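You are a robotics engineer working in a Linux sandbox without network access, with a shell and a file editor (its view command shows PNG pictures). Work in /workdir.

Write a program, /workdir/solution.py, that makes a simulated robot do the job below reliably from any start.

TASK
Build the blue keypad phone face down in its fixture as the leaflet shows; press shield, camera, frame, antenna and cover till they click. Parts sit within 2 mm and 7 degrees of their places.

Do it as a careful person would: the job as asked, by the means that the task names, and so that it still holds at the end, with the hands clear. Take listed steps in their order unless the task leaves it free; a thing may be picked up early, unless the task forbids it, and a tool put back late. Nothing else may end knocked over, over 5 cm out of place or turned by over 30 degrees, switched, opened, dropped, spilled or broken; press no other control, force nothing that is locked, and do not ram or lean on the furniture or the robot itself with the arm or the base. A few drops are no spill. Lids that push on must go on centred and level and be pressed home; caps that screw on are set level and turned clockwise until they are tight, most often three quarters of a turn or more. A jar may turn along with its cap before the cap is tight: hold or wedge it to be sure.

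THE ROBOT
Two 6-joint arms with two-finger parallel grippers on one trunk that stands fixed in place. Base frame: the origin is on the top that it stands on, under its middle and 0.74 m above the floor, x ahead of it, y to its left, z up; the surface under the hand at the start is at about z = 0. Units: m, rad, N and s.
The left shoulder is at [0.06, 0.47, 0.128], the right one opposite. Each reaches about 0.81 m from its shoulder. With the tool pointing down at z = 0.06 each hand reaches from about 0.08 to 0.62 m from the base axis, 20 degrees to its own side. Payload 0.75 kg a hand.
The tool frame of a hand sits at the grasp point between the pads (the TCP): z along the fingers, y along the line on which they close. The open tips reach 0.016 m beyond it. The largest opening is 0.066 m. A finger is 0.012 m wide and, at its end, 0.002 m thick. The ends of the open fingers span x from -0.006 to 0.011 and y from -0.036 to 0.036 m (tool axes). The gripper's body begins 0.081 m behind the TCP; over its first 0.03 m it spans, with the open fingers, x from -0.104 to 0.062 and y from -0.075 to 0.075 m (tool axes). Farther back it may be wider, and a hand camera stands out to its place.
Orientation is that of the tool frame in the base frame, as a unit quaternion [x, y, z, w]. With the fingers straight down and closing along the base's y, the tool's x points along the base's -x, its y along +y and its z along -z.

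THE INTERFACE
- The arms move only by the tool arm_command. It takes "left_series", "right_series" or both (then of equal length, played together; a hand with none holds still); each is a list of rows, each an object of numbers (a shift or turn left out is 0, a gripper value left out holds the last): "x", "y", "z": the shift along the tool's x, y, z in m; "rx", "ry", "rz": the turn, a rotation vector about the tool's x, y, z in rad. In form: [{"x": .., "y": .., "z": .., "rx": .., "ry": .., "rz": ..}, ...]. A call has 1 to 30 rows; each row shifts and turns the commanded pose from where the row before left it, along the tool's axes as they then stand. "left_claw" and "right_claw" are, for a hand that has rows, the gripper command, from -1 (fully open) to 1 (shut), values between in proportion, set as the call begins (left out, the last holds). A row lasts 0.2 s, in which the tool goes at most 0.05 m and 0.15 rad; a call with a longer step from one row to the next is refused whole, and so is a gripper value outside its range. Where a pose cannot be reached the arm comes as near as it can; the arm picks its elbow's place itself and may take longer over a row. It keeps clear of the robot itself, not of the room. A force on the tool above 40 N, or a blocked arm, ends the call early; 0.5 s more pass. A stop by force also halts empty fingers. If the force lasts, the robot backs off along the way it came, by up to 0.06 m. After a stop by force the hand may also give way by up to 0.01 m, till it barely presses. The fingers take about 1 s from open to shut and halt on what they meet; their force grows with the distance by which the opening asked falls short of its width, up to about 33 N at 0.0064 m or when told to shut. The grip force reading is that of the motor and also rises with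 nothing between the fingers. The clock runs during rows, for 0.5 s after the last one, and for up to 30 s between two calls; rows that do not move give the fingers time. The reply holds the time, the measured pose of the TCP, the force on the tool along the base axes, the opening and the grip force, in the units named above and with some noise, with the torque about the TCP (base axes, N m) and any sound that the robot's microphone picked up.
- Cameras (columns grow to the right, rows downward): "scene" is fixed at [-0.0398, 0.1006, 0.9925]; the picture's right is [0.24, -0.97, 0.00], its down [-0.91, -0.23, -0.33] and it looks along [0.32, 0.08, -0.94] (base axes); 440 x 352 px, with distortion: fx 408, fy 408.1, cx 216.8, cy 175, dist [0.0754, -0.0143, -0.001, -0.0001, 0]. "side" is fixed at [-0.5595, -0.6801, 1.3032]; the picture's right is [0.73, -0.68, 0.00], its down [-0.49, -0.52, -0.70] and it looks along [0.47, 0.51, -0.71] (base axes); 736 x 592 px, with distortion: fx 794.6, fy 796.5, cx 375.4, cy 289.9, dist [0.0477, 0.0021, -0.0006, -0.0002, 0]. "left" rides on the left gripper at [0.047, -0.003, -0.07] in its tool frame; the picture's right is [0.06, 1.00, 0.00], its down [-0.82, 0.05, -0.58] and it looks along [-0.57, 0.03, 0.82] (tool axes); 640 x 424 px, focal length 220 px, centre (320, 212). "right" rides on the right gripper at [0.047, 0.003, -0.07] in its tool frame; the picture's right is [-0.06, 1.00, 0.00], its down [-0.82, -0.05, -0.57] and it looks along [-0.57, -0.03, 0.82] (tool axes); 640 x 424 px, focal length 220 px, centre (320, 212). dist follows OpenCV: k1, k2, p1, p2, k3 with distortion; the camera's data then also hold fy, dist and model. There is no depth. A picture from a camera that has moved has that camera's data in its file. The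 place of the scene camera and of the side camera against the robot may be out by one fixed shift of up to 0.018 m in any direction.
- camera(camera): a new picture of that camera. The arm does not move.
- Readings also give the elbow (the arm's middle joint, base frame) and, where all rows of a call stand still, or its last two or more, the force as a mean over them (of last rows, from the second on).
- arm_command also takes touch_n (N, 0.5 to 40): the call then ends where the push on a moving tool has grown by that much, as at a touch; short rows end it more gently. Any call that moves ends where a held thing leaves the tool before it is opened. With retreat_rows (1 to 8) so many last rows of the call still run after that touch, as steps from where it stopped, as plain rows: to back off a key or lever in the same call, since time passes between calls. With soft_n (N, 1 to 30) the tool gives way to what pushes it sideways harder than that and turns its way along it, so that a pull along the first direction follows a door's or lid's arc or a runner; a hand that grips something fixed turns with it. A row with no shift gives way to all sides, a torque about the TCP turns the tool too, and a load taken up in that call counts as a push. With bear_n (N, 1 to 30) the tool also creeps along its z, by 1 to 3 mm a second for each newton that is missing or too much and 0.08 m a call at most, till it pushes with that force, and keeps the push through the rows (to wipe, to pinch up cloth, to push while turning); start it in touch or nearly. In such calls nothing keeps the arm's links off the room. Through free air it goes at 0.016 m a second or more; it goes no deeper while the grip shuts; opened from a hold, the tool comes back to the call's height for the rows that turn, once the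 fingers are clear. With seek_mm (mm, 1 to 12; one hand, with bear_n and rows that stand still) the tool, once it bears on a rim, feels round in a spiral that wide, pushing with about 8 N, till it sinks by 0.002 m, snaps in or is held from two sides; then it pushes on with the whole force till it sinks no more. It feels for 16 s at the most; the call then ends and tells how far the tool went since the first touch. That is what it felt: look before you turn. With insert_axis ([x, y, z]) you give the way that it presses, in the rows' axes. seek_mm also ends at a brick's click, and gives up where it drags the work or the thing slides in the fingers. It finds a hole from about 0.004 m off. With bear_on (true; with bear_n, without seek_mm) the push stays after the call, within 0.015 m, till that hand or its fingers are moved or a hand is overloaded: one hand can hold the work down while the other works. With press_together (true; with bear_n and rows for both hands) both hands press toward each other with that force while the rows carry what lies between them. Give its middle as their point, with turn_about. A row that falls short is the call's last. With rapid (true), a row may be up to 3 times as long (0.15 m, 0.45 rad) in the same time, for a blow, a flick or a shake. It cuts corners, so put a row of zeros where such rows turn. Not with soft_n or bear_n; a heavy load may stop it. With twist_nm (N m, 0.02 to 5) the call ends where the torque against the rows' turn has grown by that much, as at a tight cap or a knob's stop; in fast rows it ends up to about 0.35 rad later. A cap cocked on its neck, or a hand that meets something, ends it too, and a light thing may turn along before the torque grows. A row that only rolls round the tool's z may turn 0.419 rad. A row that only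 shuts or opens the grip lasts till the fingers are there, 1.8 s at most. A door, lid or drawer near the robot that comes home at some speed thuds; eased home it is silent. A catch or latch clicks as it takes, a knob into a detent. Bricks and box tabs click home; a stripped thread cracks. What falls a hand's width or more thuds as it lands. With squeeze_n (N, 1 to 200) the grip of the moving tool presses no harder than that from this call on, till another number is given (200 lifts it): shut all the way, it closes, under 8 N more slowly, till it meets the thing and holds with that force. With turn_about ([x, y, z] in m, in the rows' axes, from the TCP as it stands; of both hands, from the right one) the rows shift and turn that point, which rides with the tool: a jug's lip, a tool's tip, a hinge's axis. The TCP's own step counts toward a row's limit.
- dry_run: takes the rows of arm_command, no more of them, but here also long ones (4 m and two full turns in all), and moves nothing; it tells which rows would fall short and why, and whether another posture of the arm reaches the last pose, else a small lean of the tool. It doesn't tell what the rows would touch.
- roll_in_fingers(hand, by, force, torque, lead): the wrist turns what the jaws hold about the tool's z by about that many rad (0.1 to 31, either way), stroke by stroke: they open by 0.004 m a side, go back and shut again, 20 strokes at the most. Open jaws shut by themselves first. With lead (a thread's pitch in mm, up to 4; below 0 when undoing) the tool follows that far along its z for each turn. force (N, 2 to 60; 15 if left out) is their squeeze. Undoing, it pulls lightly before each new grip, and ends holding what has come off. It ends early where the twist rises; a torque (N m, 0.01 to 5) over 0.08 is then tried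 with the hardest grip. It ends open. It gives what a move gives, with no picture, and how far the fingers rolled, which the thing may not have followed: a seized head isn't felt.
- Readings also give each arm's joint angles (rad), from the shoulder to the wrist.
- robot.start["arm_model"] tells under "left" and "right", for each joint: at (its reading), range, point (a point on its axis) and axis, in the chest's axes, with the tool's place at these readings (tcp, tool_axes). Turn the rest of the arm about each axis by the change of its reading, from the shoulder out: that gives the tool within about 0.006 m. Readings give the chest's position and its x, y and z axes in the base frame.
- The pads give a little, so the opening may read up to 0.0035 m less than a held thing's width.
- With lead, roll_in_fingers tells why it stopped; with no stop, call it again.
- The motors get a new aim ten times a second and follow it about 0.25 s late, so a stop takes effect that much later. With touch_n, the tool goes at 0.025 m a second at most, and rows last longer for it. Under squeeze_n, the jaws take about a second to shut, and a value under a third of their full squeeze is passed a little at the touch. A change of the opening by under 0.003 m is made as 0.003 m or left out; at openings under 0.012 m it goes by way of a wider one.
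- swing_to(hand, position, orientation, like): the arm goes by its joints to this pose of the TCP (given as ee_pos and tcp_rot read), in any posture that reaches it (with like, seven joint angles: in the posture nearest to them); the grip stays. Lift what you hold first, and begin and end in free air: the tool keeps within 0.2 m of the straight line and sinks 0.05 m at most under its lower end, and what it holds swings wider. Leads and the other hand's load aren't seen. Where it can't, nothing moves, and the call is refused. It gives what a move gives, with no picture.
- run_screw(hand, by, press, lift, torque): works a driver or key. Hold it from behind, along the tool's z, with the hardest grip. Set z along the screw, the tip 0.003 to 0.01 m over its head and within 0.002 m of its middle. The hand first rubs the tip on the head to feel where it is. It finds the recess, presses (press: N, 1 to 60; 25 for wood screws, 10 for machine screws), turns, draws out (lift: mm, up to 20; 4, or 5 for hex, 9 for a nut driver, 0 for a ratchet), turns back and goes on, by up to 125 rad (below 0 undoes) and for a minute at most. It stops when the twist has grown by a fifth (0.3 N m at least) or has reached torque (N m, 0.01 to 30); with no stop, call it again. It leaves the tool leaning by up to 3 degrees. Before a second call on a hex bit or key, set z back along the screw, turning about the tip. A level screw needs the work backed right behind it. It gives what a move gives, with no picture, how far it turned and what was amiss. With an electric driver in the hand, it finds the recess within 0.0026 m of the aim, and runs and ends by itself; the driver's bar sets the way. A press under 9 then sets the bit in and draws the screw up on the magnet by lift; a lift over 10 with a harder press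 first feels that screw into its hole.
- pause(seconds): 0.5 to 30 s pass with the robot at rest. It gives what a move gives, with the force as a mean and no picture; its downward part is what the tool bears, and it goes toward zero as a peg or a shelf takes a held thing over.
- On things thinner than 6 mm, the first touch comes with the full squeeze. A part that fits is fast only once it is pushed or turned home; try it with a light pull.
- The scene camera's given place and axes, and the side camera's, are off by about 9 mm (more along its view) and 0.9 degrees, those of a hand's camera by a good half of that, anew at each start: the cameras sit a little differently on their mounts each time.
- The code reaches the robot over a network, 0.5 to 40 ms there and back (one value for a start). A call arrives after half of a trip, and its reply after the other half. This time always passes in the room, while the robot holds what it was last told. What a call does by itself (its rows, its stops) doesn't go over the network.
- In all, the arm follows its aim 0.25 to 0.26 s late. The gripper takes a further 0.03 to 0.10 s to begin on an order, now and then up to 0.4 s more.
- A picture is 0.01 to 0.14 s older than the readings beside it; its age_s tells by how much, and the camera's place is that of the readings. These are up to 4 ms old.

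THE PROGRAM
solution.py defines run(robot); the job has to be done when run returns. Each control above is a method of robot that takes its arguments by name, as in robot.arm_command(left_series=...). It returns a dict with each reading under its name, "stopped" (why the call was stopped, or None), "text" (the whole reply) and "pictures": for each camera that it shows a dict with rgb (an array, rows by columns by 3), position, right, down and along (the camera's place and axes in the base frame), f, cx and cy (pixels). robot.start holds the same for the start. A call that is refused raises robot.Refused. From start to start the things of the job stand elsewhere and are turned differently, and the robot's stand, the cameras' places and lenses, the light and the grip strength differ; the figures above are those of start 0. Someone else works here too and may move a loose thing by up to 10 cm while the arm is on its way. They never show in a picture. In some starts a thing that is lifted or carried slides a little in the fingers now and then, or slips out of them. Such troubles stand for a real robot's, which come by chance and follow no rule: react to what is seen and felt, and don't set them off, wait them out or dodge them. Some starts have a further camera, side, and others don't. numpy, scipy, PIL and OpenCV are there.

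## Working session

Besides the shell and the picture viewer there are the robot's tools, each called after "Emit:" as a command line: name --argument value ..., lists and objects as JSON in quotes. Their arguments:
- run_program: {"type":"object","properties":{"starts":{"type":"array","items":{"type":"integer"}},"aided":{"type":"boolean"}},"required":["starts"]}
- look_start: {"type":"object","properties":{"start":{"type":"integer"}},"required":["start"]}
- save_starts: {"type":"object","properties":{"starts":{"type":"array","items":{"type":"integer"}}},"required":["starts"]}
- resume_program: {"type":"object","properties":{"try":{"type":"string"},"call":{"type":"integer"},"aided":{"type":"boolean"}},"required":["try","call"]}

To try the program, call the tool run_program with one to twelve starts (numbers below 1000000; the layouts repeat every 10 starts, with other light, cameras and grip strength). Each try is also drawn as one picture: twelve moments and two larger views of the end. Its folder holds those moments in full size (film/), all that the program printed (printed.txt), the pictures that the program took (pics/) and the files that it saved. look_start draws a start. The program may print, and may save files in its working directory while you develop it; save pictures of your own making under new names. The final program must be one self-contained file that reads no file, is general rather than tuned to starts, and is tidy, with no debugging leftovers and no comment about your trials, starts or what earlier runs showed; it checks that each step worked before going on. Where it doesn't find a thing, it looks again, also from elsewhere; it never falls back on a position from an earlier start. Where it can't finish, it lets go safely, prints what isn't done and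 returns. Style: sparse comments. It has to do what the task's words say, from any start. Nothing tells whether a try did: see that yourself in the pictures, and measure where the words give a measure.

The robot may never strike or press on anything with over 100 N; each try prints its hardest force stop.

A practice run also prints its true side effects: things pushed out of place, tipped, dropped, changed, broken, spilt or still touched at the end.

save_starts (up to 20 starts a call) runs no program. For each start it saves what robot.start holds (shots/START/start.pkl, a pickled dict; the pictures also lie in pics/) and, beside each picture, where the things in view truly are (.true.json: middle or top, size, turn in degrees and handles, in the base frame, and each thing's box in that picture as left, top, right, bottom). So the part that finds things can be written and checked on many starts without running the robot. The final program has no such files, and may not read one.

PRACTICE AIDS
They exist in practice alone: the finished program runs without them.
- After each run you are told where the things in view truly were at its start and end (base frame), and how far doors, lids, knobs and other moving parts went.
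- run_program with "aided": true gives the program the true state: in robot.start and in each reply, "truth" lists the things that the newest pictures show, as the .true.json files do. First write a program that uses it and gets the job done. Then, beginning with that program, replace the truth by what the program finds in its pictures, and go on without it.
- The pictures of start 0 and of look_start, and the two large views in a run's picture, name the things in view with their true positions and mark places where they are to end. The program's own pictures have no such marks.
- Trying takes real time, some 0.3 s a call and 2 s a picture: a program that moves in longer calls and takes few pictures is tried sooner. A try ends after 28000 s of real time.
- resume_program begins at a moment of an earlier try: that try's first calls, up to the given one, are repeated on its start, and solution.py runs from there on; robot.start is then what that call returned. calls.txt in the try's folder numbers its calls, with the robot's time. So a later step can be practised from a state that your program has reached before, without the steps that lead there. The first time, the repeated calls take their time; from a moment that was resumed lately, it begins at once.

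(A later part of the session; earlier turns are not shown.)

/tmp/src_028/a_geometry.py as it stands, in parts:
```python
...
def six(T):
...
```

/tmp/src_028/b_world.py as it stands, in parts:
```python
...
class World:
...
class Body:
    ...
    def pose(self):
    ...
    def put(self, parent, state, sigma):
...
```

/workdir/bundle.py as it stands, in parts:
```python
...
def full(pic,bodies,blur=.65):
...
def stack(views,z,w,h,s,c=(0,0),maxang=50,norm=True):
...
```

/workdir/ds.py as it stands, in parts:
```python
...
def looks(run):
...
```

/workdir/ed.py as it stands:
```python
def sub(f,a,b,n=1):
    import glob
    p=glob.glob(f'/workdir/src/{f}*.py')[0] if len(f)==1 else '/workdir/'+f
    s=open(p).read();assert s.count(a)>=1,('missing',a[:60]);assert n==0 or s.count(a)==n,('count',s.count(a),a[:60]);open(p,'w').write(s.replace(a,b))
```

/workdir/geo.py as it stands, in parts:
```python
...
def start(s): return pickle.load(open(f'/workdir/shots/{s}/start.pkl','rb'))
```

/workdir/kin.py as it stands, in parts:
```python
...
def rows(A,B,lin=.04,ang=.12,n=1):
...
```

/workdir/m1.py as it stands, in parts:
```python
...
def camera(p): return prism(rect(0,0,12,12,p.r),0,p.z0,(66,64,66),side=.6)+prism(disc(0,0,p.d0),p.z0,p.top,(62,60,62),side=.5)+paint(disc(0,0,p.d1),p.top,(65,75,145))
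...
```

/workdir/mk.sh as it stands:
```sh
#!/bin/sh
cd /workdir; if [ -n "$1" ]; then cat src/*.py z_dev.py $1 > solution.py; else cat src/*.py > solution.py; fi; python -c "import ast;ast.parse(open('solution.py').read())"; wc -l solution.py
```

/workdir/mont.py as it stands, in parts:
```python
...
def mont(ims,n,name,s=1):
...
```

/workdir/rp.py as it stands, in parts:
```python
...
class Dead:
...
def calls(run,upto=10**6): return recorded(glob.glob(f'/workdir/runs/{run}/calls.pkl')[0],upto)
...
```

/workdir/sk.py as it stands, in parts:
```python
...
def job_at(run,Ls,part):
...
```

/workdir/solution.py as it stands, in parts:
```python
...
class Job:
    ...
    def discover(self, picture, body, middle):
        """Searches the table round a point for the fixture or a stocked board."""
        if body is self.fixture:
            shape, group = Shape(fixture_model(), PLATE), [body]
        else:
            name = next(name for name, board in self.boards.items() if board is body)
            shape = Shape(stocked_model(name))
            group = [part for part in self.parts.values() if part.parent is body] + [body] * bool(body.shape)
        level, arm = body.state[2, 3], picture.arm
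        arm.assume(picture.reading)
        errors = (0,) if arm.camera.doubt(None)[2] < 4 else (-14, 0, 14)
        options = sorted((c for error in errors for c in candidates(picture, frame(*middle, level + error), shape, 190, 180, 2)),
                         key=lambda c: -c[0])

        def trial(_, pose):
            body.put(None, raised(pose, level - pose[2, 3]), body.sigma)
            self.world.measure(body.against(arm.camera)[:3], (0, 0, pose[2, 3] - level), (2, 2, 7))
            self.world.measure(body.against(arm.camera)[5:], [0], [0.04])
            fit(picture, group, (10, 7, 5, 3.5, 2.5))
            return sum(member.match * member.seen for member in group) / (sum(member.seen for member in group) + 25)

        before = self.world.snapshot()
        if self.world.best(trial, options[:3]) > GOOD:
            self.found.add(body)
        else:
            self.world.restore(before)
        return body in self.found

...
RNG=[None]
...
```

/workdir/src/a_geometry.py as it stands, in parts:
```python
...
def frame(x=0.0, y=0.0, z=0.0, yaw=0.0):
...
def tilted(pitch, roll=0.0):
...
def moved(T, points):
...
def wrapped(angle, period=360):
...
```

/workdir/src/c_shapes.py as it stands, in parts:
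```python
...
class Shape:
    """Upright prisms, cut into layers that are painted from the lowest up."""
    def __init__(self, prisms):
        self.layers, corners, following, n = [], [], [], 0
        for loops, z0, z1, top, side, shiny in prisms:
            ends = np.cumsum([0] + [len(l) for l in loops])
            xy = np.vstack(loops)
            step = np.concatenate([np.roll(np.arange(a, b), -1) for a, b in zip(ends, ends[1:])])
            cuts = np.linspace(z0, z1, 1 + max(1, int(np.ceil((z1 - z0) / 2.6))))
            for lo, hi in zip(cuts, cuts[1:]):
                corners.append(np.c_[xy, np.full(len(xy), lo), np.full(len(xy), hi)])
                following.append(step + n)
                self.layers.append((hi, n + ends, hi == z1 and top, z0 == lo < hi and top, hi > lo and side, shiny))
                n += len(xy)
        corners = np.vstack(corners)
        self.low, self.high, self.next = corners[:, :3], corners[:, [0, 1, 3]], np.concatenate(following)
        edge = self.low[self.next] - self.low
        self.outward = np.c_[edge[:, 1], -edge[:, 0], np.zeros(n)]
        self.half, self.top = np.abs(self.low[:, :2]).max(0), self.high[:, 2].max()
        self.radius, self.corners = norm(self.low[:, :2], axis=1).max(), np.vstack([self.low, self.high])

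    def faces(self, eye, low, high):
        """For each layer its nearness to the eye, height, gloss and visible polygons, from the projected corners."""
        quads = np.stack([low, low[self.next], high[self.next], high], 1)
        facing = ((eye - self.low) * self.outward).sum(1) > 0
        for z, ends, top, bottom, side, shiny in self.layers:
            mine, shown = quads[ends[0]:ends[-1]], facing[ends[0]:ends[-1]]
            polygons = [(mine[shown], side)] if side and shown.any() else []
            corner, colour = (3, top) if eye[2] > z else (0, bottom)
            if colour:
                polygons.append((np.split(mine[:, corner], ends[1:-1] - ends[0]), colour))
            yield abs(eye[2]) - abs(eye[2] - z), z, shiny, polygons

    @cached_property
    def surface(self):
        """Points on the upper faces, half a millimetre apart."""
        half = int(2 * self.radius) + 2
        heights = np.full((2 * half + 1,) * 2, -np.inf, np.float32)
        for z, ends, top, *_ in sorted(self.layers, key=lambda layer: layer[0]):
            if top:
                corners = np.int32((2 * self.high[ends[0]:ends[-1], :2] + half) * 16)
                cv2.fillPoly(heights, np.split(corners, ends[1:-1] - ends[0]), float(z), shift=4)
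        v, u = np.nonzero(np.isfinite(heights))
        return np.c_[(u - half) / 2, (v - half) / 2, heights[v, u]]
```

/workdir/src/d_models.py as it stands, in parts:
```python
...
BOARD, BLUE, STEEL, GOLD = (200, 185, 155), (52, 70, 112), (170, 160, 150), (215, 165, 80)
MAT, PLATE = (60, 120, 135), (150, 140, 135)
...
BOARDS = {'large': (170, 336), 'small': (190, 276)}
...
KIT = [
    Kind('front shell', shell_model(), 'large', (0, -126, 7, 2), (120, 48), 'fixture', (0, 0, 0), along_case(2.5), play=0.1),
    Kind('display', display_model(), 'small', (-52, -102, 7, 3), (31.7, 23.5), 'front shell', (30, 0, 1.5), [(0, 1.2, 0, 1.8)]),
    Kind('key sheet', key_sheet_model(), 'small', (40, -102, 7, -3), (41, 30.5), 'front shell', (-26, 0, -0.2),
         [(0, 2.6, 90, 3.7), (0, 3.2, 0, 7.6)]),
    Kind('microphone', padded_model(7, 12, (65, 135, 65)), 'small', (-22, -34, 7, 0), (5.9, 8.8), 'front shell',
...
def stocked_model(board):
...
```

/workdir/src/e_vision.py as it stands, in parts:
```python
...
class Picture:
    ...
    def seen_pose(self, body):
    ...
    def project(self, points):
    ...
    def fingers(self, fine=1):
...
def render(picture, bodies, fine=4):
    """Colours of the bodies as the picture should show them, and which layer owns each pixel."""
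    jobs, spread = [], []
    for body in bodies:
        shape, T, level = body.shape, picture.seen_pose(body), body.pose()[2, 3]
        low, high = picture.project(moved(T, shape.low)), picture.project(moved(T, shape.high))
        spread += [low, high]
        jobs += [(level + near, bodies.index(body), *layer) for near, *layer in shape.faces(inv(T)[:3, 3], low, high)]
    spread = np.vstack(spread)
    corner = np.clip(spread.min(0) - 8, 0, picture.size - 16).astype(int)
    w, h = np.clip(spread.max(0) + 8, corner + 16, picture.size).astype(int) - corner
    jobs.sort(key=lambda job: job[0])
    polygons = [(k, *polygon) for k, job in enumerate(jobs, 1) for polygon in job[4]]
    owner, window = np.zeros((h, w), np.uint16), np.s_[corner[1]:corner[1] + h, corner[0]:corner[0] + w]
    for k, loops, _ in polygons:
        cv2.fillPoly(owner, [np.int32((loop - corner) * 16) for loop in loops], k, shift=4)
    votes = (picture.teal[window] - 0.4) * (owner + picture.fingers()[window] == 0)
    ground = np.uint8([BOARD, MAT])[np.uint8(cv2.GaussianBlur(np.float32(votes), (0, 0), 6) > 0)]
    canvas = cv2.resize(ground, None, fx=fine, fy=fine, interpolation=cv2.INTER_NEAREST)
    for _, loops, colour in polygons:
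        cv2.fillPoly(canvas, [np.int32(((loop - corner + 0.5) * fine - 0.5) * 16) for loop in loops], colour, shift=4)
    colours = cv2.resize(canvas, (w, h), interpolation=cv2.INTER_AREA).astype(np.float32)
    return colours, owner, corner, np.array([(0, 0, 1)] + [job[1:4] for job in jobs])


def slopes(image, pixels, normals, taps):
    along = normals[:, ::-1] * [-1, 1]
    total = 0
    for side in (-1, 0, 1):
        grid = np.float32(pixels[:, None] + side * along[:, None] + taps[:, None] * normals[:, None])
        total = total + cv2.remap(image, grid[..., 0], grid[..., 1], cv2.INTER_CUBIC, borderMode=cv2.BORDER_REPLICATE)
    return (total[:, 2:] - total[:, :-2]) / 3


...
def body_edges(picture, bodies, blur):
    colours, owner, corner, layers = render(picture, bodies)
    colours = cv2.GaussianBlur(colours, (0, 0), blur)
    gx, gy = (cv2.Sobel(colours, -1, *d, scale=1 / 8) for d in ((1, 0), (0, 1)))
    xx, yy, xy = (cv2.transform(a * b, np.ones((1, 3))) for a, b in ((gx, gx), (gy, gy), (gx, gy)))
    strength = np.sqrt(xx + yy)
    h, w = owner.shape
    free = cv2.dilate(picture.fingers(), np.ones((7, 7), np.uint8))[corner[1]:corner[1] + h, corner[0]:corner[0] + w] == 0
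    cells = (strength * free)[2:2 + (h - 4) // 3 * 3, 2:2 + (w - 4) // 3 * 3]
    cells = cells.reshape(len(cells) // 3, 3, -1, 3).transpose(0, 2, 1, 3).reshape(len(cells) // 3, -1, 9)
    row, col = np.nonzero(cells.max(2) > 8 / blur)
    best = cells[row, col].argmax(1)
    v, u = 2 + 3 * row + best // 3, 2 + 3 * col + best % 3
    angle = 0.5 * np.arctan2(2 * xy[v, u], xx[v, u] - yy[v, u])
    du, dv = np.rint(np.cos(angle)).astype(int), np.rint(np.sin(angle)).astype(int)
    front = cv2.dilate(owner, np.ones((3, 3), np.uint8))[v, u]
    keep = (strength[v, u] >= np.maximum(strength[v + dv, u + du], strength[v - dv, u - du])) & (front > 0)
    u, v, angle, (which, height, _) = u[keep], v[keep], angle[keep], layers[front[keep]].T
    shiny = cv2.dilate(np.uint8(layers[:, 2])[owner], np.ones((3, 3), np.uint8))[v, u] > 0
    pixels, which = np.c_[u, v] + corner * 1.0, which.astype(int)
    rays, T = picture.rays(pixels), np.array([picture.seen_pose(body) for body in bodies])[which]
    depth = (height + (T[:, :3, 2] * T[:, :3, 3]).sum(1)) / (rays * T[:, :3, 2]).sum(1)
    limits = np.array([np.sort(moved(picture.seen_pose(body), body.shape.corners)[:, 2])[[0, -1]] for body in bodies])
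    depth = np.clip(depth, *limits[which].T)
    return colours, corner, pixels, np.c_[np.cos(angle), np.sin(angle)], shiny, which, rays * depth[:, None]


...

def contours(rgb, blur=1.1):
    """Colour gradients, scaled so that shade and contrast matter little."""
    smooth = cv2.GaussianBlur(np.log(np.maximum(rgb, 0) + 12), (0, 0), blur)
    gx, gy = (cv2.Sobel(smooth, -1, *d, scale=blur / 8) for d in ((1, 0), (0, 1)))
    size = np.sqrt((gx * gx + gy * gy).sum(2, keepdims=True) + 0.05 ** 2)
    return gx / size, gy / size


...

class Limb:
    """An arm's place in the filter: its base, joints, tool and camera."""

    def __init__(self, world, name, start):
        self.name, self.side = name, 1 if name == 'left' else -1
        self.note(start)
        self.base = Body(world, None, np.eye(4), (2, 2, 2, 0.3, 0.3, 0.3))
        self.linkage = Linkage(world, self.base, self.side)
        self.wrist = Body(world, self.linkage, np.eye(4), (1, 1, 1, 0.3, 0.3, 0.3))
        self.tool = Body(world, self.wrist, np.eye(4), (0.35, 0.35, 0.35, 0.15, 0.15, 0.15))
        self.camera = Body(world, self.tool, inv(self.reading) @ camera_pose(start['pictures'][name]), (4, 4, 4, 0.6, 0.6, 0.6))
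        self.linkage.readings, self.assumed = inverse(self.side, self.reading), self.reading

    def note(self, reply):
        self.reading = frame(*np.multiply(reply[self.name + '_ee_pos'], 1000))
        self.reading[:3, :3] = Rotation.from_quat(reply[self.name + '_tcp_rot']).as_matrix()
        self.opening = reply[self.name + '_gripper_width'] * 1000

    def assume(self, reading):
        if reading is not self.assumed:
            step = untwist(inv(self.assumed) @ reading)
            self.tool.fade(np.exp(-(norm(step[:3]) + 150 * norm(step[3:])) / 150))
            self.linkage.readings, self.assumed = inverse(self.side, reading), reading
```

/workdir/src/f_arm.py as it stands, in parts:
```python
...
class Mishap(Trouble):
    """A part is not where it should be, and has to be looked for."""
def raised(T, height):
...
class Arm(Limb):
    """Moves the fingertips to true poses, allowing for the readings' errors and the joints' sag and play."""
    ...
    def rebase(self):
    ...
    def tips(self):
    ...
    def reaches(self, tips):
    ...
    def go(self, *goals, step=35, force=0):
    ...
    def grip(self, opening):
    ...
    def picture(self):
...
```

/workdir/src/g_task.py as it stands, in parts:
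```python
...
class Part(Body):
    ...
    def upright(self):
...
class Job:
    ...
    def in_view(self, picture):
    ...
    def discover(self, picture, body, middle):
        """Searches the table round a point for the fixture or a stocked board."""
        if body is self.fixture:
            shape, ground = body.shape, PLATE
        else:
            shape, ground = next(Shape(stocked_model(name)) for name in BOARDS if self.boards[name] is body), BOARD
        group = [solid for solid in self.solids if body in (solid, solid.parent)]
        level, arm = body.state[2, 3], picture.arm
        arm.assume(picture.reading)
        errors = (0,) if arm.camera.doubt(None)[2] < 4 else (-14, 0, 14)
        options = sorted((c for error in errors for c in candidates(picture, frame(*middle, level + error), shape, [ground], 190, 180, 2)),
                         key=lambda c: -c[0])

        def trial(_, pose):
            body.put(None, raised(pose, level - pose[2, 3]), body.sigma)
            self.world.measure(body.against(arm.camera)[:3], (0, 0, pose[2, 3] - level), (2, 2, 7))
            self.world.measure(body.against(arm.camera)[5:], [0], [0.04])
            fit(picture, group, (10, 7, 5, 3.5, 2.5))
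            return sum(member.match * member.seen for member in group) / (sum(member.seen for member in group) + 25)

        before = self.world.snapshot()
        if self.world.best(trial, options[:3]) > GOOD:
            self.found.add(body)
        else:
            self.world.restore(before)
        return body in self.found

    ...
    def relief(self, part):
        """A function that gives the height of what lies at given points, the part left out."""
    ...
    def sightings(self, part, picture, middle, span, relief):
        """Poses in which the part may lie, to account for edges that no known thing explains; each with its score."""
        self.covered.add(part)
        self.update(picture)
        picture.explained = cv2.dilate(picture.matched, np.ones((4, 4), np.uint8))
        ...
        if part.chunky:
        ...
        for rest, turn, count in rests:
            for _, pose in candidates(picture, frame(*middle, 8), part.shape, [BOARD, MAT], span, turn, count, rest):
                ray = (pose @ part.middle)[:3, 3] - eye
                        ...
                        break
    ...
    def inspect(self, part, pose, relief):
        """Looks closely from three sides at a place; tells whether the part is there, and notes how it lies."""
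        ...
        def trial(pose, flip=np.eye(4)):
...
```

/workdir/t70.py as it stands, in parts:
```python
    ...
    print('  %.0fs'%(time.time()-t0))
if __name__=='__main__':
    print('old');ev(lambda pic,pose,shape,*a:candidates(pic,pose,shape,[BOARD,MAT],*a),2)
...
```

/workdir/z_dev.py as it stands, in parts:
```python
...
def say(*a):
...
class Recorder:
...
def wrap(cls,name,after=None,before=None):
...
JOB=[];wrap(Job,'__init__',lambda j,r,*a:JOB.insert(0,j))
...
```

```bash
cd /workdir && python - <<'EOF'
from ed import sub
s=open('src/e_vision.py').read()
a=s.index("def contours(");b=s.index("class Limb:")
s=s[:a]+'''def contours(rgb):
    """Strength and doubled direction of edges, scaled so that shade and contrast matter little."""
    xx, yy, xy = structure(cv2.GaussianBlur(np.log(np.maximum(rgb, 0) + 12), (0, 0), 0.8))
    return np.dstack([xx - yy, 2 * xy]) / (xx + yy + 0.0014)[..., None] ** 0.8


def plan_of(shape, pose, scale):
    half = int(np.abs(moved(pose, shape.corners)[:, :2]).max() * scale) + 5
    plan = np.full((8 * half + 4, 8 * half + 4, 3), MAT, np.uint8)
    low, high = ((moved(pose, points)[:, :2] * scale + half + 0.5) * 4 - 0.5 for points in (shape.low, shape.high))
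    for *_, polygons in sorted(shape.faces(moved(inv(pose), (0, 0, 1e4)), low, high), key=lambda layer: layer[0]):
        for loops, colour in polygons:
            cv2.fillPoly(plan, [np.int32(loop * 16) for loop in loops], colour, shift=4)
    return cv2.resize(plan, (2 * half + 1,) * 2, interpolation=cv2.INTER_AREA).astype(np.float32)


def candidates(picture, pose, shape, span, turn, count, rest=np.eye(4)):
    """Likely poses of a shape that lies in the plane of the given pose, within span and turn of it, best first."""
    picture.arm.assume(picture.reading)
    T = inv(picture.arm.camera.pose()) @ pose
    scale = float(np.clip(24 / shape.radius, 0.3, 1.6))
    half, height = int((span + shape.radius) * scale) + 6, 0.8 * moved(rest, shape.corners)[:, 2].max()
    x, y = np.meshgrid(*[np.arange(-half, half + 1) / scale] * 2)
    grid = np.float32(picture.project(moved(T, np.stack([x, y, np.full_like(x, height)], -1))))
    smooth = cv2.GaussianBlur(picture.rgb, (0, 0), 0.4 * max(picture.f / norm(T[:3, 3]) / scale, 1))
    view = cv2.remap(smooth, grid, None, cv2.INTER_LINEAR, borderMode=cv2.BORDER_REPLICATE)
    shown, explained = (cv2.remap(mask, grid, None, cv2.INTER_NEAREST) for mask in (1 - picture.fingers(), picture.explained))
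    shown = np.float32(cv2.erode(shown, np.ones((5, 5), np.uint8)) > explained)
    seen, found = contours(view) * shown[..., None], []
    steps = int(turn / np.degrees(2.2 / scale / shape.radius) + 0.7)
    for yaw in np.linspace(-turn, turn, max(2 * steps, 1), endpoint=False):
        plan = plan_of(shape, frame(yaw=yaw) @ rest, scale)
        model, inside = contours(plan), cv2.dilate(np.float32((plan != MAT).any(2)), np.ones((3, 3), np.uint8))
        weight, energy = (model ** 2).sum(2), (seen ** 2).sum(2)
        both, expected, present = (cv2.matchTemplate(*pair, cv2.TM_CCORR) for pair in ((seen, model), (shown, weight), (energy, inside)))
        score = both / np.sqrt((expected + 0.8 * weight.sum()) * (present + 0.4 * weight.sum()))
        v, u = np.nonzero((score == cv2.dilate(score, np.ones((7, 7), np.uint8))) & (score > 0.5 * score.max()))
        found += zip(score[v, u], (u - len(score) // 2) / scale, (v - len(score) // 2) / scale, np.full(len(u), yaw))
    kept = []
    for c in sorted(found, reverse=True):
        if len(kept) < count and all(np.hypot(c[1] - k[1], c[2] - k[2]) > 5 / scale or abs(c[3] - k[3]) > 40 for k in kept):
            kept.append(c)
    return [(score, pose @ frame(x, y, 0, yaw) @ rest) for score, x, y, yaw in kept]


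'''+s[b:]
s=s.replace('''    gx, gy = (cv2.Sobel(colours, -1, *d, scale=1 / 8) for d in ((1, 0), (0, 1)))
    xx, yy, xy = (cv2.transform(a * b, np.ones((1, 3))) for a, b in ((gx, gx), (gy, gy), (gx, gy)))
''','''    xx, yy, xy = structure(colours)
''').replace('''def slopes(image''','''def structure(image):
    gx, gy = (cv2.Sobel(image, -1, *d, scale=1 / 8) for d in ((1, 0), (0, 1)))
    return (cv2.transform(a * b, np.ones((1, 3))) for a, b in ((gx, gx), (gy, gy), (gx, gy)))


def slopes(image''')
open('src/e_vision.py','w').write(s)
sub('g',"""        if body is self.fixture:
            shape, ground = body.shape, PLATE
        else:
            shape, ground = next(Shape(stocked_model(name)) for name in BOARDS if self.boards[name] is body), BOARD
""","""        shape = next((Shape(stocked_model(name)) for name in BOARDS if self.boards[name] is body), body.shape)
""")
sub('g',"shape, [ground], 190, 180, 2)),","shape, 190, 180, 2)),")
sub('g',"part.shape, [BOARD, MAT], span","part.shape, span")
EOF
cat > t72.py <<'EOF'
from rp import *
import re,time
runs=sorted(glob.glob('/workdir/runs/0[12]*/dev.txt'));runs=[r for r in runs if r.split('/')[-2][:3]>='014'][int(sys.argv[1])::2]
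old=World.best
def best(w,trial,options):
    sc=[]
    def t(*a): r=trial(*a);sc.append((a[0],r));return r
    r=old(w,t,options);w.sc=sc;return r
World.best=best
for f in runs:
    run=f.split('/')[-2];L=[(int(l.split()[1]),np.array(re.search(r'\[(.*?)\]',l).group(1).split(),float)) for l in open(f) if l.startswith('discover') and 'True' in l]
    if len(L)<3: continue
    C=list(calls(run,L[-1][0]));o=run
    for (n,true),which in zip(L,('fixture','large','small')):
        job=Job(Recorder(Dead(),iter(C[:1])));arm=job.right if which=='small' else job.left
        arm.note(next(c[2] for c in C[n::-1] if c[0]=='arm_command'));arm.assume(arm.reading);pic=Picture(C[n][2]['pictures'][arm.name],arm);pic.n=n
        body=job.fixture if which=='fixture' else job.boards[which]
        ok=job.discover(pic,body,dict(fixture=(310,170),large=(350,390),small=(280,-70))[which]);e=six(body.pose())-true
        o+=' | %s %.0f %.0f '%('ok' if ok else 'NO',norm(e[:2]),wrapped(e[5],180 if which=='fixture' else 360))+' '.join('%.2f/%.2f'%s for s in job.world.sc)
    print(o,flush=True)
EOF
(RP=1 python -W ignore t72.py 0 > /tmp/o1 2>&1 &  RP=2 python -W ignore t72.py 1 > /tmp/o2 2>&1; wait); sort /tmp/o1 /tmp/o2 | cut -c1-170
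```

```text
014_start0 | ok 0 -0 0.45/0.64 0.45/0.64 0.45/0.60 | ok 6 1 0.42/0.69 0.41/0.69 0.31/0.69 | ok 3 3 0.36/0.74 0.28/0.75 0.21/0.75
014_start2 | ok 1 -0 0.46/0.67 0.45/0.64 0.43/0.67 | ok 17 -6 0.37/0.71 0.32/0.71 0.31/0.71 | ok 2 0 0.34/0.73 0.25/0.74 0.20/0.25
014_start7 | ok 2 -0 0.49/0.69 0.47/0.67 0.44/0.70 | ok 7 -2 0.46/0.72 0.45/0.71 0.33/0.72 | ok 1 -0 0.44/0.81 0.34/0.81 0.34/0.80
017_start2 | ok 2 -0 0.45/0.66 0.44/0.63 0.43/0.66 | ok 18 -7 0.38/0.72 0.33/0.72 0.31/0.71 | ok 1 0 0.35/0.73 0.25/0.73 0.20/0.27
017_start3 | ok 2 -0 0.48/0.65 0.46/0.61 0.45/0.64 | ok 4 -3 0.48/0.68 0.44/0.68 0.36/0.68 | ok 1 0 0.38/0.75 0.38/0.74 0.29/0.74
017_start5 | ok 4 -0 0.46/0.64 0.45/0.62 0.43/0.65 | ok 4 -1 0.47/0.71 0.42/0.71 0.37/0.71 | ok 0 -0 0.38/0.75 0.31/0.74 0.24/0.33
017_start7 | ok 1 -0 0.49/0.69 0.47/0.66 0.44/0.69 | ok 8 -2 0.46/0.73 0.45/0.73 0.33/0.73 | ok 1 0 0.45/0.82 0.34/0.81 0.34/0.80
020_start1 | ok 3 -1 0.46/0.68 0.44/0.64 0.41/0.68 | ok 6 -4 0.41/0.74 0.40/0.74 0.30/0.74 | ok 0 -0 0.35/0.73 0.30/0.74 0.21/0.32
020_start2 | ok 2 -0 0.46/0.67 0.44/0.64 0.43/0.68 | ok 17 -7 0.38/0.72 0.32/0.72 0.31/0.72 | ok 1 0 0.35/0.73 0.26/0.73 0.20/0.26
020_start3 | ok 2 0 0.48/0.64 0.47/0.61 0.45/0.65 | ok 5 -3 0.48/0.67 0.44/0.67 0.36/0.67 | ok 2 -0 0.38/0.75 0.38/0.75 0.28/0.75
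020_start4 | ok 3 0 0.48/0.70 0.46/0.66 0.46/0.70 | ok 9 1 0.46/0.66 0.45/0.66 0.34/0.66 | ok 1 0 0.41/0.82 0.34/0.81 0.33/0.82
020_start6 | ok 2 -0 0.48/0.70 0.47/0.67 0.42/0.70 | ok 4 1 0.47/0.71 0.41/0.71 0.29/0.37 | ok 2 1 0.40/0.82 0.34/0.81 0.30/0.82
020_start7 | ok 1 -0 0.48/0.70 0.46/0.66 0.44/0.69 | ok 8 -3 0.46/0.72 0.45/0.72 0.33/0.72 | ok 0 0 0.44/0.80 0.34/0.81 0.34/0.81
021_start1 | ok 3 -1 0.46/0.68 0.44/0.64 0.41/0.68 | ok 6 -4 0.41/0.74 0.40/0.74 0.30/0.74 | ok 0 -0 0.35/0.73 0.30/0.74 0.21/0.32
022_start2 | ok 2 -0 0.46/0.67 0.44/0.64 0.43/0.68 | ok 17 -7 0.38/0.72 0.32/0.72 0.31/0.72 | ok 1 0 0.35/0.73 0.26/0.73 0.20/0.26
023_start7 | ok 1 -0 0.48/0.70 0.46/0.66 0.44/0.69 | ok 8 -3 0.46/0.72 0.45/0.72 0.33/0.72 | ok 0 0 0.44/0.80 0.34/0.81 0.34/0.81
024_start1 | ok 4 -0 0.46/0.68 0.44/0.63 0.39/0.67 | ok 5 -4 0.41/0.74 0.40/0.74 0.30/0.73 | ok 0 -0 0.35/0.72 0.29/0.71 0.20/0.33
024_start2 | ok 3 -0 0.45/0.68 0.44/0.65 0.43/0.68 | ok 19 -7 0.38/0.72 0.32/0.72 0.31/0.72 | ok 0 0 0.35/0.73 0.26/0.73 0.20/0.26
024_start6 | ok 1 -1 0.47/0.70 0.46/0.67 0.42/0.70 | ok 2 1 0.48/0.71 0.41/0.70 0.29/0.36 | ok 1 -0 0.40/0.82 0.35/0.82 0.30/0.82
024_start7 | ok 3 0 0.49/0.70 0.47/0.65 0.45/0.69 | ok 7 -2 0.46/0.70 0.45/0.70 0.33/0.70 | ok 0 0 0.45/0.81 0.35/0.82 0.33/0.81
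025_start10 | ok 1 0 0.43/0.65 0.42/0.63 0.40/0.58 | ok 6 1 0.43/0.71 0.37/0.70 0.36/0.71 | ok 1 1 0.39/0.75 0.34/0.76 0.24/0.75
025_start11 | ok 2 0 0.49/0.60 0.47/0.58 0.42/0.49 | ok 4 -3 0.42/0.73 0.42/0.73 0.29/0.73 | ok 1 -0 0.34/0.71 0.34/0.71 0.23/0.44
025_start13 | ok 1 -0 0.51/0.69 0.49/0.66 0.45/0.48 | ok 4 -2 0.49/0.71 0.43/0.70 0.37/0.71 | ok 1 -0 0.39/0.81 0.37/0.81 0.28/0.81
025_start6 | ok 3 -1 0.49/0.67 0.48/0.64 0.42/0.70 | ok 2 1 0.48/0.70 0.41/0.70 0.29/0.38 | ok 2 1 0.40/0.81 0.34/0.82 0.30/0.81
025_start8 | ok 2 -0 0.48/0.68 0.48/0.65 0.46/0.68 | ok 4 -4 0.44/0.72 0.42/0.73 0.31/0.73 | ok 0 -0 0.41/0.83 0.40/0.82 0.27/0.82
025_start9 | ok 1 0 0.46/0.68 0.45/0.64 0.41/0.60 | ok 12 3 0.43/0.70 0.40/0.71 0.30/0.70 | ok 1 0 0.32/0.81 0.32/0.80 0.25/0.81
026_start10 | ok 1 0 0.43/0.65 0.42/0.63 0.40/0.58 | ok 5 2 0.43/0.70 0.38/0.70 0.36/0.70 | ok 0 -0 0.39/0.74 0.34/0.74 0.25/0.74
026_start13 | ok 2 -0 0.51/0.70 0.49/0.66 0.45/0.53 | ok 3 -3 0.48/0.71 0.42/0.71 0.38/0.71 | ok 1 0 0.39/0.83 0.36/0.83 0.27/0.83
026_start14 | ok 2 0 0.47/0.67 0.46/0.63 0.44/0.67 | ok 5 1 0.46/0.68 0.43/0.68 0.31/0.68 | ok 0 0 0.41/0.83 0.41/0.84 0.28/0.83
026_start5 | ok 2 -0 0.46/0.65 0.45/0.62 0.43/0.50 | ok 4 -1 0.47/0.70 0.42/0.70 0.37/0.69 | ok 1 0 0.38/0.74 0.31/0.74 0.24/0.37
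028_start20 | ok 1 -0 0.47/0.66 0.46/0.62 0.43/0.44 | ok 3 1 0.43/0.70 0.39/0.70 0.36/0.70 | ok 0 0 0.38/0.75 0.34/0.75 0.25/0.75
```

```bash
cd /workdir && cat > t73.py <<'EOF'
from sk import *
import cProfile,pstats
run='028_start20';D=looks(run)
job,(pic,)=job_at(run,[D[195]],'earpiece');p=job.parts['earpiece']
cProfile.run("r=job.sightings(p,pic,(220,-10),150,job.relief(p))",'/tmp/prof')
pstats.Stats('/tmp/prof').sort_stats('cumtime').print_stats(28)
EOF
python -W ignore t73.py | cut -c1-130 | tail -32
```

```text
   ncalls  tottime  percall  cumtime  percall filename:lineno(function)
        1    0.000    0.000    6.787    6.787 {built-in method builtins.exec}
        1    0.000    0.000    6.787    6.787 <string>:1(<module>)
     41/1    0.000    0.000    6.654    6.654 <string>:1536(new)
        1    0.005    0.005    6.654    6.654 <string>:1168(sightings)
       14    0.000    0.000    3.673    0.262 <string>:1043(update)
       14    0.438    0.031    3.596    0.257 <string>:620(fit)
       13    0.000    0.000    3.483    0.268 <string>:1160(suppose)
       13    0.000    0.000    3.473    0.267 <string>:1051(agree)
        4    0.061    0.015    2.860    0.715 <string>:701(candidates)
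      320    0.002    0.000    2.256    0.007 <string>:719(<genexpr>)
      240    2.254    0.009    2.254    0.009 {matchTemplate}
       55    0.071    0.001    2.036    0.037 <string>:580(body_edges)
       68    0.552    0.008    1.486    0.022 <string>:521(render)
    15497    0.063    0.000    0.734    0.000 <string>:59(adjoint)
    14170    0.006    0.000    0.681    0.000 <string>:135(local)
12199/8855    0.014    0.000    0.606    0.000 <string>:141(pose)
     3339    0.010    0.000    0.566    0.000 <string>:483(seen_pose)
       55    0.035    0.001    0.545    0.010 <string>:560(edge_offsets)
    15071    0.537    0.000    0.537    0.000 {method 'reduce' of 'numpy.ufunc' objects}
     2959    0.003    0.000    0.438    0.000 {method 'sum' of 'numpy.ndarray' objects}
      110    0.154    0.001    0.397    0.004 <string>:551(slopes)
      216    0.304    0.001    0.304    0.001 {resize}
      342    0.255    0.001    0.255    0.001 {remap}
      657    0.004    0.000    0.232    0.000 <string>:152(against)
```

```bash
cd /workdir && python - <<'EOF'
from ed import sub
sub('e',"""    steps = int(turn / np.degrees(2.2 / scale / shape.radius) + 0.7)
""","""    energy, steps = (seen ** 2).sum(2), int(turn / np.degrees(2.2 / scale / shape.radius) + 0.7)
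""")
sub('e',"weight, energy = (model ** 2).sum(2), (seen ** 2).sum(2)","weight = (model ** 2).sum(2)")
EOF
(RP=1 python -W ignore t66.py 028_start20 > /tmp/o1 2>&1 &  RP=2 python -W ignore t66.py 026_start5 > /tmp/o2 2>&1; wait); cat /tmp/o1 /tmp/o2 | cut -c1-170
```

```text
microphone 135
   138 hid [228. 203.] true [213.  26.] 0.006 -138.0 0 HIT MISS 0.05(295 -43 9 -87/2) 0.05(321 21 7 78/1) 11s
   140 vis [239. 287.] true [213.  26.] 0.006 -138.0 0 HIT 0.30(213 26 6 41/0) MISS 0.08(216 38 12 -48/90) 0.02(193 62 6 -1/90) 20s
   142 vis [191.  80.] true [213.  26.] 0.006 -138.0 0 HIT 0.52(213 26 6 42/0) MISS 0.06(246 25 6 50/4) 0.05(321 21 7 79/3) 6s
microphone 161
   164 hid [223. 195.] true [249. 102.] 0.0 -119.0 0 HIT MISS 0.03(262 60 6 -0/90) 0.01(298 21 10 -78/4) 12s
   166 vis [243. 274.] true [249. 102.] 0.0 -119.0 0 HIT 0.24(249 102 0 62/0) MISS 0.10(227 51 1 -94/18) 0.08(226 50 1 76/17) 5s
   168 vis [187.  60.] true [249. 102.] 0.0 -119.0 0 HIT 0.31(249 103 -0 61/0) MISS 0.07(322 -42 8 -78/2) 0.05(297 -43 9 -77/3) 3s
   170 vis [157.  30.] true [249. 102.] 0.0 -119.0 0 HIT 0.35(249 103 0 61/0) MISS 0.04(278 188 14 -1/90) 0.03(297 21 9 81/4) 5s
earpiece 192
   195 vis [263. 136.] true [180.  20.] 0.013 -93.0 0 HIT 0.34(180 20 12 86/2) MISS 0.23(188 74 4 -177/90) 0.17(189 56 8 -88/90) 6s
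   197 vis [273. 247.] true [180.  20.] 0.013 -93.0 0 HIT 0.34(180 20 12 83/4) MISS 0.14(306 -42 9 -88/2) 0.11(187 72 4 -180/90) 5s
   200 vis [413. 168.] true [180.  20.] 0.013 -93.0 0 HIT 0.36(180 22 12 -93/3) MISS 0.09(199 -38 6 -13/0) 0.08(292 -93 11 180/100) 5s
earpiece 223
   226 vis [261. 131.] true [181.  19.] 0.013 -93.0 0 HIT 0.31(181 21 17 89/172) MISS 0.18(188 59 4 -179/90) 0.17(189 55 8 -90/90) 5s
   228 vis [268. 244.] true [181.  19.] 0.013 -93.0 0 HIT 0.34(181 19 12 81/4) MISS 0.12(301 -41 10 -88/3) 0.12(187 82 4 169/90) 5s
   231 vis [410. 173.] true [181.  19.] 0.013 -93.0 0 HIT 0.32(180 21 12 82/4) MISS 0.10(292 -84 14 -173/93) 0.06(198 -40 7 -11/0) 5s
main board 294
   297 vis [296. 186.] true [303. 295.] 0.013 -81.0 1 HIT 0.58(304 295 13 -81/2) MISS 0.14(295 348 6 100/8) 0.06(333 348 7 103/5) 2s
shield 339
   342 hid [224. 198.] true [196. -43.] 0.006 -88.0 0 HIT MISS 0.29(169 64 0 -90/0) 0.18(310 36 7 -90/0) 2s
   344 vis [238. 272.] true [196. -44.] 0.006 -88.0 0 HIT 0.55(196 -44 6 -88/0) MISS 0.25(300 -43 15 -89/3) 0.24(333 37 7 -91/5) 2s
   347 vis [430.  80.] true [196. -44.] 0.006 -88.0 0 HIT 0.58(196 -43 5 -88/0) MISS 0.07(334 31 7 -92/8) 0.07(334 31 6 87/4) 2s
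   370 vis [148.  20.] true [196. -43.] 0.006 -88.0 0 HIT 0.45(195 -43 6 -89/0) MISS 0.12(281 63 -0 89/0) 0.12(279 63 -0 -91/0) 2s
camera 435
   438 vis [282. 228.] true [150. -68.] 0.006 -91.0 0 HIT 0.47(150 -67 6 -2/0) MISS 0.04(187 -9 7 25/0) 0.03(188 -9 7 -37/0) 3s
torch 499
   503 vis [359. 241.] true [215. -90.] 0.006 -164.0 90 HIT 0.25(213 -87 7 31/0) MISS 0.14(232 18 18 -163/176) 0.11(277 16 12 82/90) 3s
   505 vis [323. 303.] true [215. -90.] 0.006 -164.0 90 HIT 0.27(213 -86 7 21/0) MISS 0.09(213 -81 14 -69/90) 0.06(289 -45 11 0/2) 4s
   509 vis [272. 155.] true [215. -90.] 0.006 -164.0 90 HIT 0.09(218 -86 14 24/90) MISS 0.15(148 -104 14 172/180) 0.10(290 -100 11 1/2) 4s
motor 534
   537 vis [279. 229.] true [287. -26.] 0.006 -54.0 0 HIT 0.64(287 -26 7 0/0) MISS 0.32(349 86 15 -180/174) 0.18(273 85 14 180/179) 2s
motor 563
   566 vis [255. 213.] true [289. -25.] 0.006 -57.0 0 HIT 0.58(290 -25 7 -0/0) MISS 0.22(344 44 13 180/177) 0.15(251 25 15 53/90) 1s
   568 vis [268. 287.] true [289. -25.] 0.006 -57.0 0 HIT 0.56(290 -25 7 -0/0) MISS 0.18(247 23 16 180/178) 0.02(295 -39 12 0/3) 3s
   592 hid [137. -46.] true [246. -25.] 0.006 -56.0 0 HIT MISS 0.15(274 84 13 -180/177) 0.14(340 44 13 -95/90) 3s
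   594 vis [188. 158.] true [246. -25.] 0.006 -56.0 0 HIT 0.74(246 -24 7 -0/0) MISS 0.13(274 45 13 180/180) 0.11(247 44 13 -180/180) 2s
ringer 646
   649 hid [207. 224.] true [242.  18.] 0.013 -83.0 0 HIT MISS 0.18(317 -37 14 1/15) 0.15(340 43 13 -180/178) 3s
   651 vis [229. 296.] true [242.  18.] 0.013 -83.0 0 HIT 0.14(244 24 16 180/170) MISS 0.53(242 6 7 0/2) 0.23(242 6 12 180/177) 3s
battery 699
   702 vis [266.  83.] true [107.  17.] 0.013 -87.0 0 HIT 0.44(107 17 13 -87/1) MISS 0.40(107 -41 6 91/6) 0.07(212 73 -0 180/0) 2s
antenna 744
   747 vis [289. 196.] true [312.  32.] 0.006 -105.0 0 HIT 0.64(312 31 7 75/0) MISS 0.13(313 48 14 90/175) 0.13(301 47 8 -92/7) 4s
microphone 145
   148 vis [367.  46.] true [316.  26.] 0.006 -54.0 90 HIT 0.06(317 25 6 -53/1) MISS 0.05(420 -80 12 -1/1) 0.04(304 -42 10 121/88) 10s
   150 vis [339. 205.] true [316.  26.] 0.006 -54.0 90 HIT MISS 0.08(309 36 24 39/86) 0.07(316 40 7 -95/2) 17s
   153 vis [381. 209.] true [316.  26.] 0.006 -54.0 90 HIT 0.09(316 27 7 -52/0) MISS 0.04(380 21 10 -25/2) 0.03(379 21 13 158/178) 13s
   156 vis [382. 129.] true [316.  26.] 0.006 -54.0 90 HIT 0.42(318 24 10 100/90) MISS 0.05(274 76 3 -168/90) 0.03(278 73 0 -93/0) 11s
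```

```bash
cd /workdir && python - <<'EOF'
from ed import sub
sub('g',"part.cloud)), 60)","part.cloud)), 70)")
EOF
cat > t74.py <<'EOF'
from sk import *
def strip(job,pic,p,half=16):
    c=moved(pic.seen_pose(p),p.middle[:3,3]);u,v=pic.project(c);r=half*pic.f/c[2];s=80/r
    M=np.array([[s,0,80-s*u],[0,s,80-s*v]]);im=cv2.warpAffine(pic.rgb,M,(160,160),flags=cv2.INTER_CUBIC)
    big=Picture.__new__(Picture);big.__dict__=dict(pic.__dict__);big.f=pic.f*s;big.centre=pic.centre*s+M[:,2];big.size=np.array([160,160]);big.teal=cv2.warpAffine(np.uint8(pic.teal),M,(160,160))>0
    col,own,k,_=render(big,list({*job.in_view(pic),p}),2);mod=np.full((160,160,3),200,np.float32);mod[k[1]:k[1]+len(col),k[0]:k[0]+col.shape[1]]=col
    o=np.uint8(255*(np.clip(np.vstack([im,mod]),0,255)/255)**.7);cv2.putText(o,str(pic.n),(2,12),0,.4,(255,0,255),1);return o
if __name__=='__main__':
    ims=[]
    for run,part,ns,at in (('026_start5','microphone',(148,150,153,156,159,161),(317,25,9)),('028_start20','torch',(503,505,509),(215,-89,9))):
        D=looks(run);job,pics=job_at(run,[D[n] for n in ns if n in D],part);p=job.parts[part];rel=job.relief(p)
        job.views=lambda *a:pics
        r=job.inspect(p,frame(*at),rel);print(r,p.match,p.seen,p.sure,(p.pose()@p.middle)[:3,3],p.pose()[:3,:3])
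        ims+=[strip(job,pic,p) for pic in pics]
    mont(ims,9,'a')
EOF
python -W ignore t74.py
```

```text
True 0.6204318742494326 72 0.31930365867448535 [316.93  25.97   9.44] [[ 0.    0.81  0.58]
 [-0.01  0.58 -0.81]
 [-1.   -0.    0.01]]
False 0.4678071794055757 82 0.09501032754227272 [217.99 -82.7    9.51] [[-0.95 -0.3  -0.01]
 [-0.3   0.95  0.  ]
 [ 0.01  0.   -1.  ]]
```

View /workdir/v/a.png

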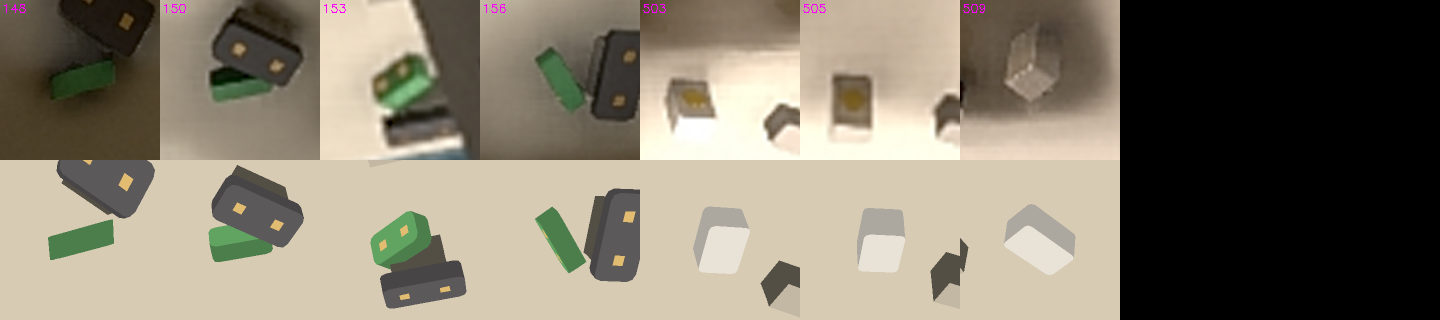

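```bash
cd /workdir && python - <<'EOF'
from ed import sub
s=open('src/c_shapes.py').read()
a=s.index("    def faces(");b=s.index("    @cached_property")
s=s[:a]+'''    def faces(self, eye, up, low, high):
        """For each layer its nearness to the eye, height, gloss and visible polygons, from the projected corners."""
        quads = np.stack([low, low[self.next], high[self.next], high], 1)
        facing, lit = ((eye - self.low) * self.outward).sum(1) > 0, self.outward @ up > 0.6
        for z, ends, colour, side, top, bottom, shiny in self.layers:
            mine = slice(ends[0], ends[-1])
            walls = [(facing[mine] & lit[mine], colour), (facing[mine] & ~lit[mine], side)] if side else []
            polygons = [(quads[mine][shown], shade) for shown, shade in walls if shown.any()]
            if top if eye[2] > z else bottom:
                loops = np.split((high if eye[2] > z else low)[mine], ends[1:-1] - ends[0])
                polygons.append((loops, colour if abs(up[2]) > 0.6 else tuple(0.55 * value for value in colour)))
            yield abs(eye[2]) - abs(eye[2] - z), z, shiny, polygons

'''+s[b:]
s=s.replace("for loops, z0, z1, top, side, shiny in prisms:","for loops, z0, z1, colour, side, shiny in prisms:")
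s=s.replace("(hi, n + ends, hi == z1 and top, z0 == lo < hi and top, hi > lo and side, shiny)","(hi, n + ends, colour, hi > lo and side, hi == z1, z0 == lo < hi, shiny)")
s=s.replace("np.c_[edge[:, 1], -edge[:, 0], np.zeros(n)]","np.c_[edge[:, 1], -edge[:, 0], np.zeros(n)] / (norm(edge, axis=1)[:, None] + 1e-9)")
s=s.replace("for z, ends, top, *_ in sorted","for z, ends, _, _, top, *_ in sorted")
open('src/c_shapes.py','w').write(s)
sub('e',"shape, T, level = body.shape, picture.seen_pose(body), body.pose()[2, 3]","shape, T, (*up, level) = body.shape, picture.seen_pose(body), body.pose()[2]")
sub('e',"shape.faces(inv(T)[:3, 3], low, high)","shape.faces(inv(T)[:3, 3], up, low, high)")
sub('e',"shape.faces(moved(inv(pose), (0, 0, 1e4)), low, high)","shape.faces(1e4 * pose[2, :3], pose[2, :3], low, high)")
EOF
python -W ignore t74.py
```

```text
True 0.6412458110165287 75 0.3647990412295382 [316.86  26.03   9.45] [[ 0.    0.81  0.59]
 [-0.01  0.59 -0.81]
 [-1.   -0.    0.01]]
True 0.7577306678496212 81 0.4994853829989478 [214.57 -89.84  12.23] [[-0.97  0.   -0.25]
 [-0.25 -0.    0.97]
 [ 0.    1.    0.  ]]
```

View /workdir/v/a.png

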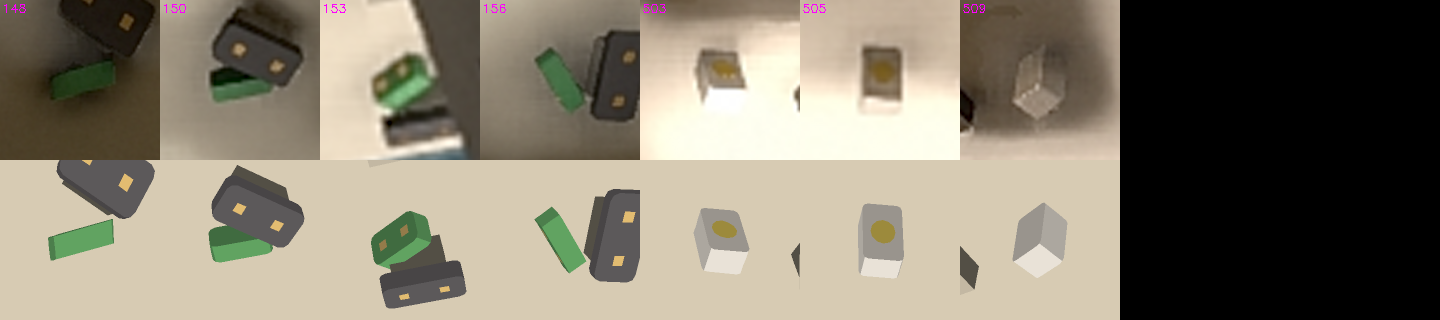

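```bash
cd /workdir && cat > x5.py <<'EOF'
plain_run=run
DROP={};TUMBLE={};RNG=[None]
_send=Arm.send
def send(arm,rows,**k):
    p=arm.held
    if p and getattr(arm,'travelling',0) and DROP.get(p.kind.name,0)>0 and len(rows)>4 and p.upright():
        DROP[p.kind.name]-=1;origin=arm.reading[:2,3]
        n=RNG[0].integers(1,len(rows)-1)
        if n>1: _send(arm,rows[:n-1])
        arm.held=None
        _send(arm,rows[max(n-1,0):n+2],**{arm.name+'_claw':float(np.clip(1-(p.width+4)/33,-1,1))})
        arm.rebase();arm.grip(0);arm.held=p
        say('#### DROP',p.kind.name,arm.robot.n,arm.tips()[:3,3])
        back=origin-arm.reading[:2,3];p.put(None,frame(*back*65/max(norm(back),65))@p.pose(),np.zeros(6))
        raise Mishap('dropped')
    return _send(arm,rows,**k)
Arm.send=send
wrap(Arm,'travel',lambda a,*x:setattr(a,'travelling',0),lambda a,*x:setattr(a,'travelling',1))
_place=Job.place
def place(job,g):
    arm=g.arm;p=arm.held;r=RNG[0]
    if TUMBLE.get(p.kind.name,0)>0 and p.upright():
        TUMBLE[p.kind.name]-=1
        for _ in range(30):
            T=frame(r.uniform(190,400),r.uniform(-40,110),r.uniform(42,50),-70*arm.side+r.uniform(-50,50))@tilted(r.choice([-33,42]),r.uniform(-25,25))
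            if arm.reaches(T): break
        arm.go(raised(arm.tips(),25),T);arm.held=None;arm.grip(p.width+5);arm.held=p
        say('#### TUMBLE',p.kind.name,arm.robot.n,arm.tips()[:3,3]);raise Mishap('tumbled')
    _place(job,g)
Job.place=place
_install=Job.install
def install(job,part):
    job.lost=getattr(job,'lost',set())
    if part in job.lost: return
    try: _install(job,part)
    except Trouble as e:
        say('#### FAILED',e);print('FAILED',e)
        job.left.held=job.right.held=None
        if part.kind.board=='large': raise
        job.lost.add(part)
Job.install=install
def run(robot):
    r=RNG[0]=np.random.default_rng(int(robot.start['pictures']['left']['rgb'].sum())%100000)
    for k in KIT:
        if k.name in('microphone','earpiece','camera','torch','motor','ringer','antenna'): TUMBLE[k.name]=1
        else: DROP[k.name]=1
    plain_run(Recorder(robot));say('END',JOB[0].left.robot.n,'cpu %.0f'%time.process_time())
EOF
./mk.sh x5.py
```

```text
1624 solution.py
```

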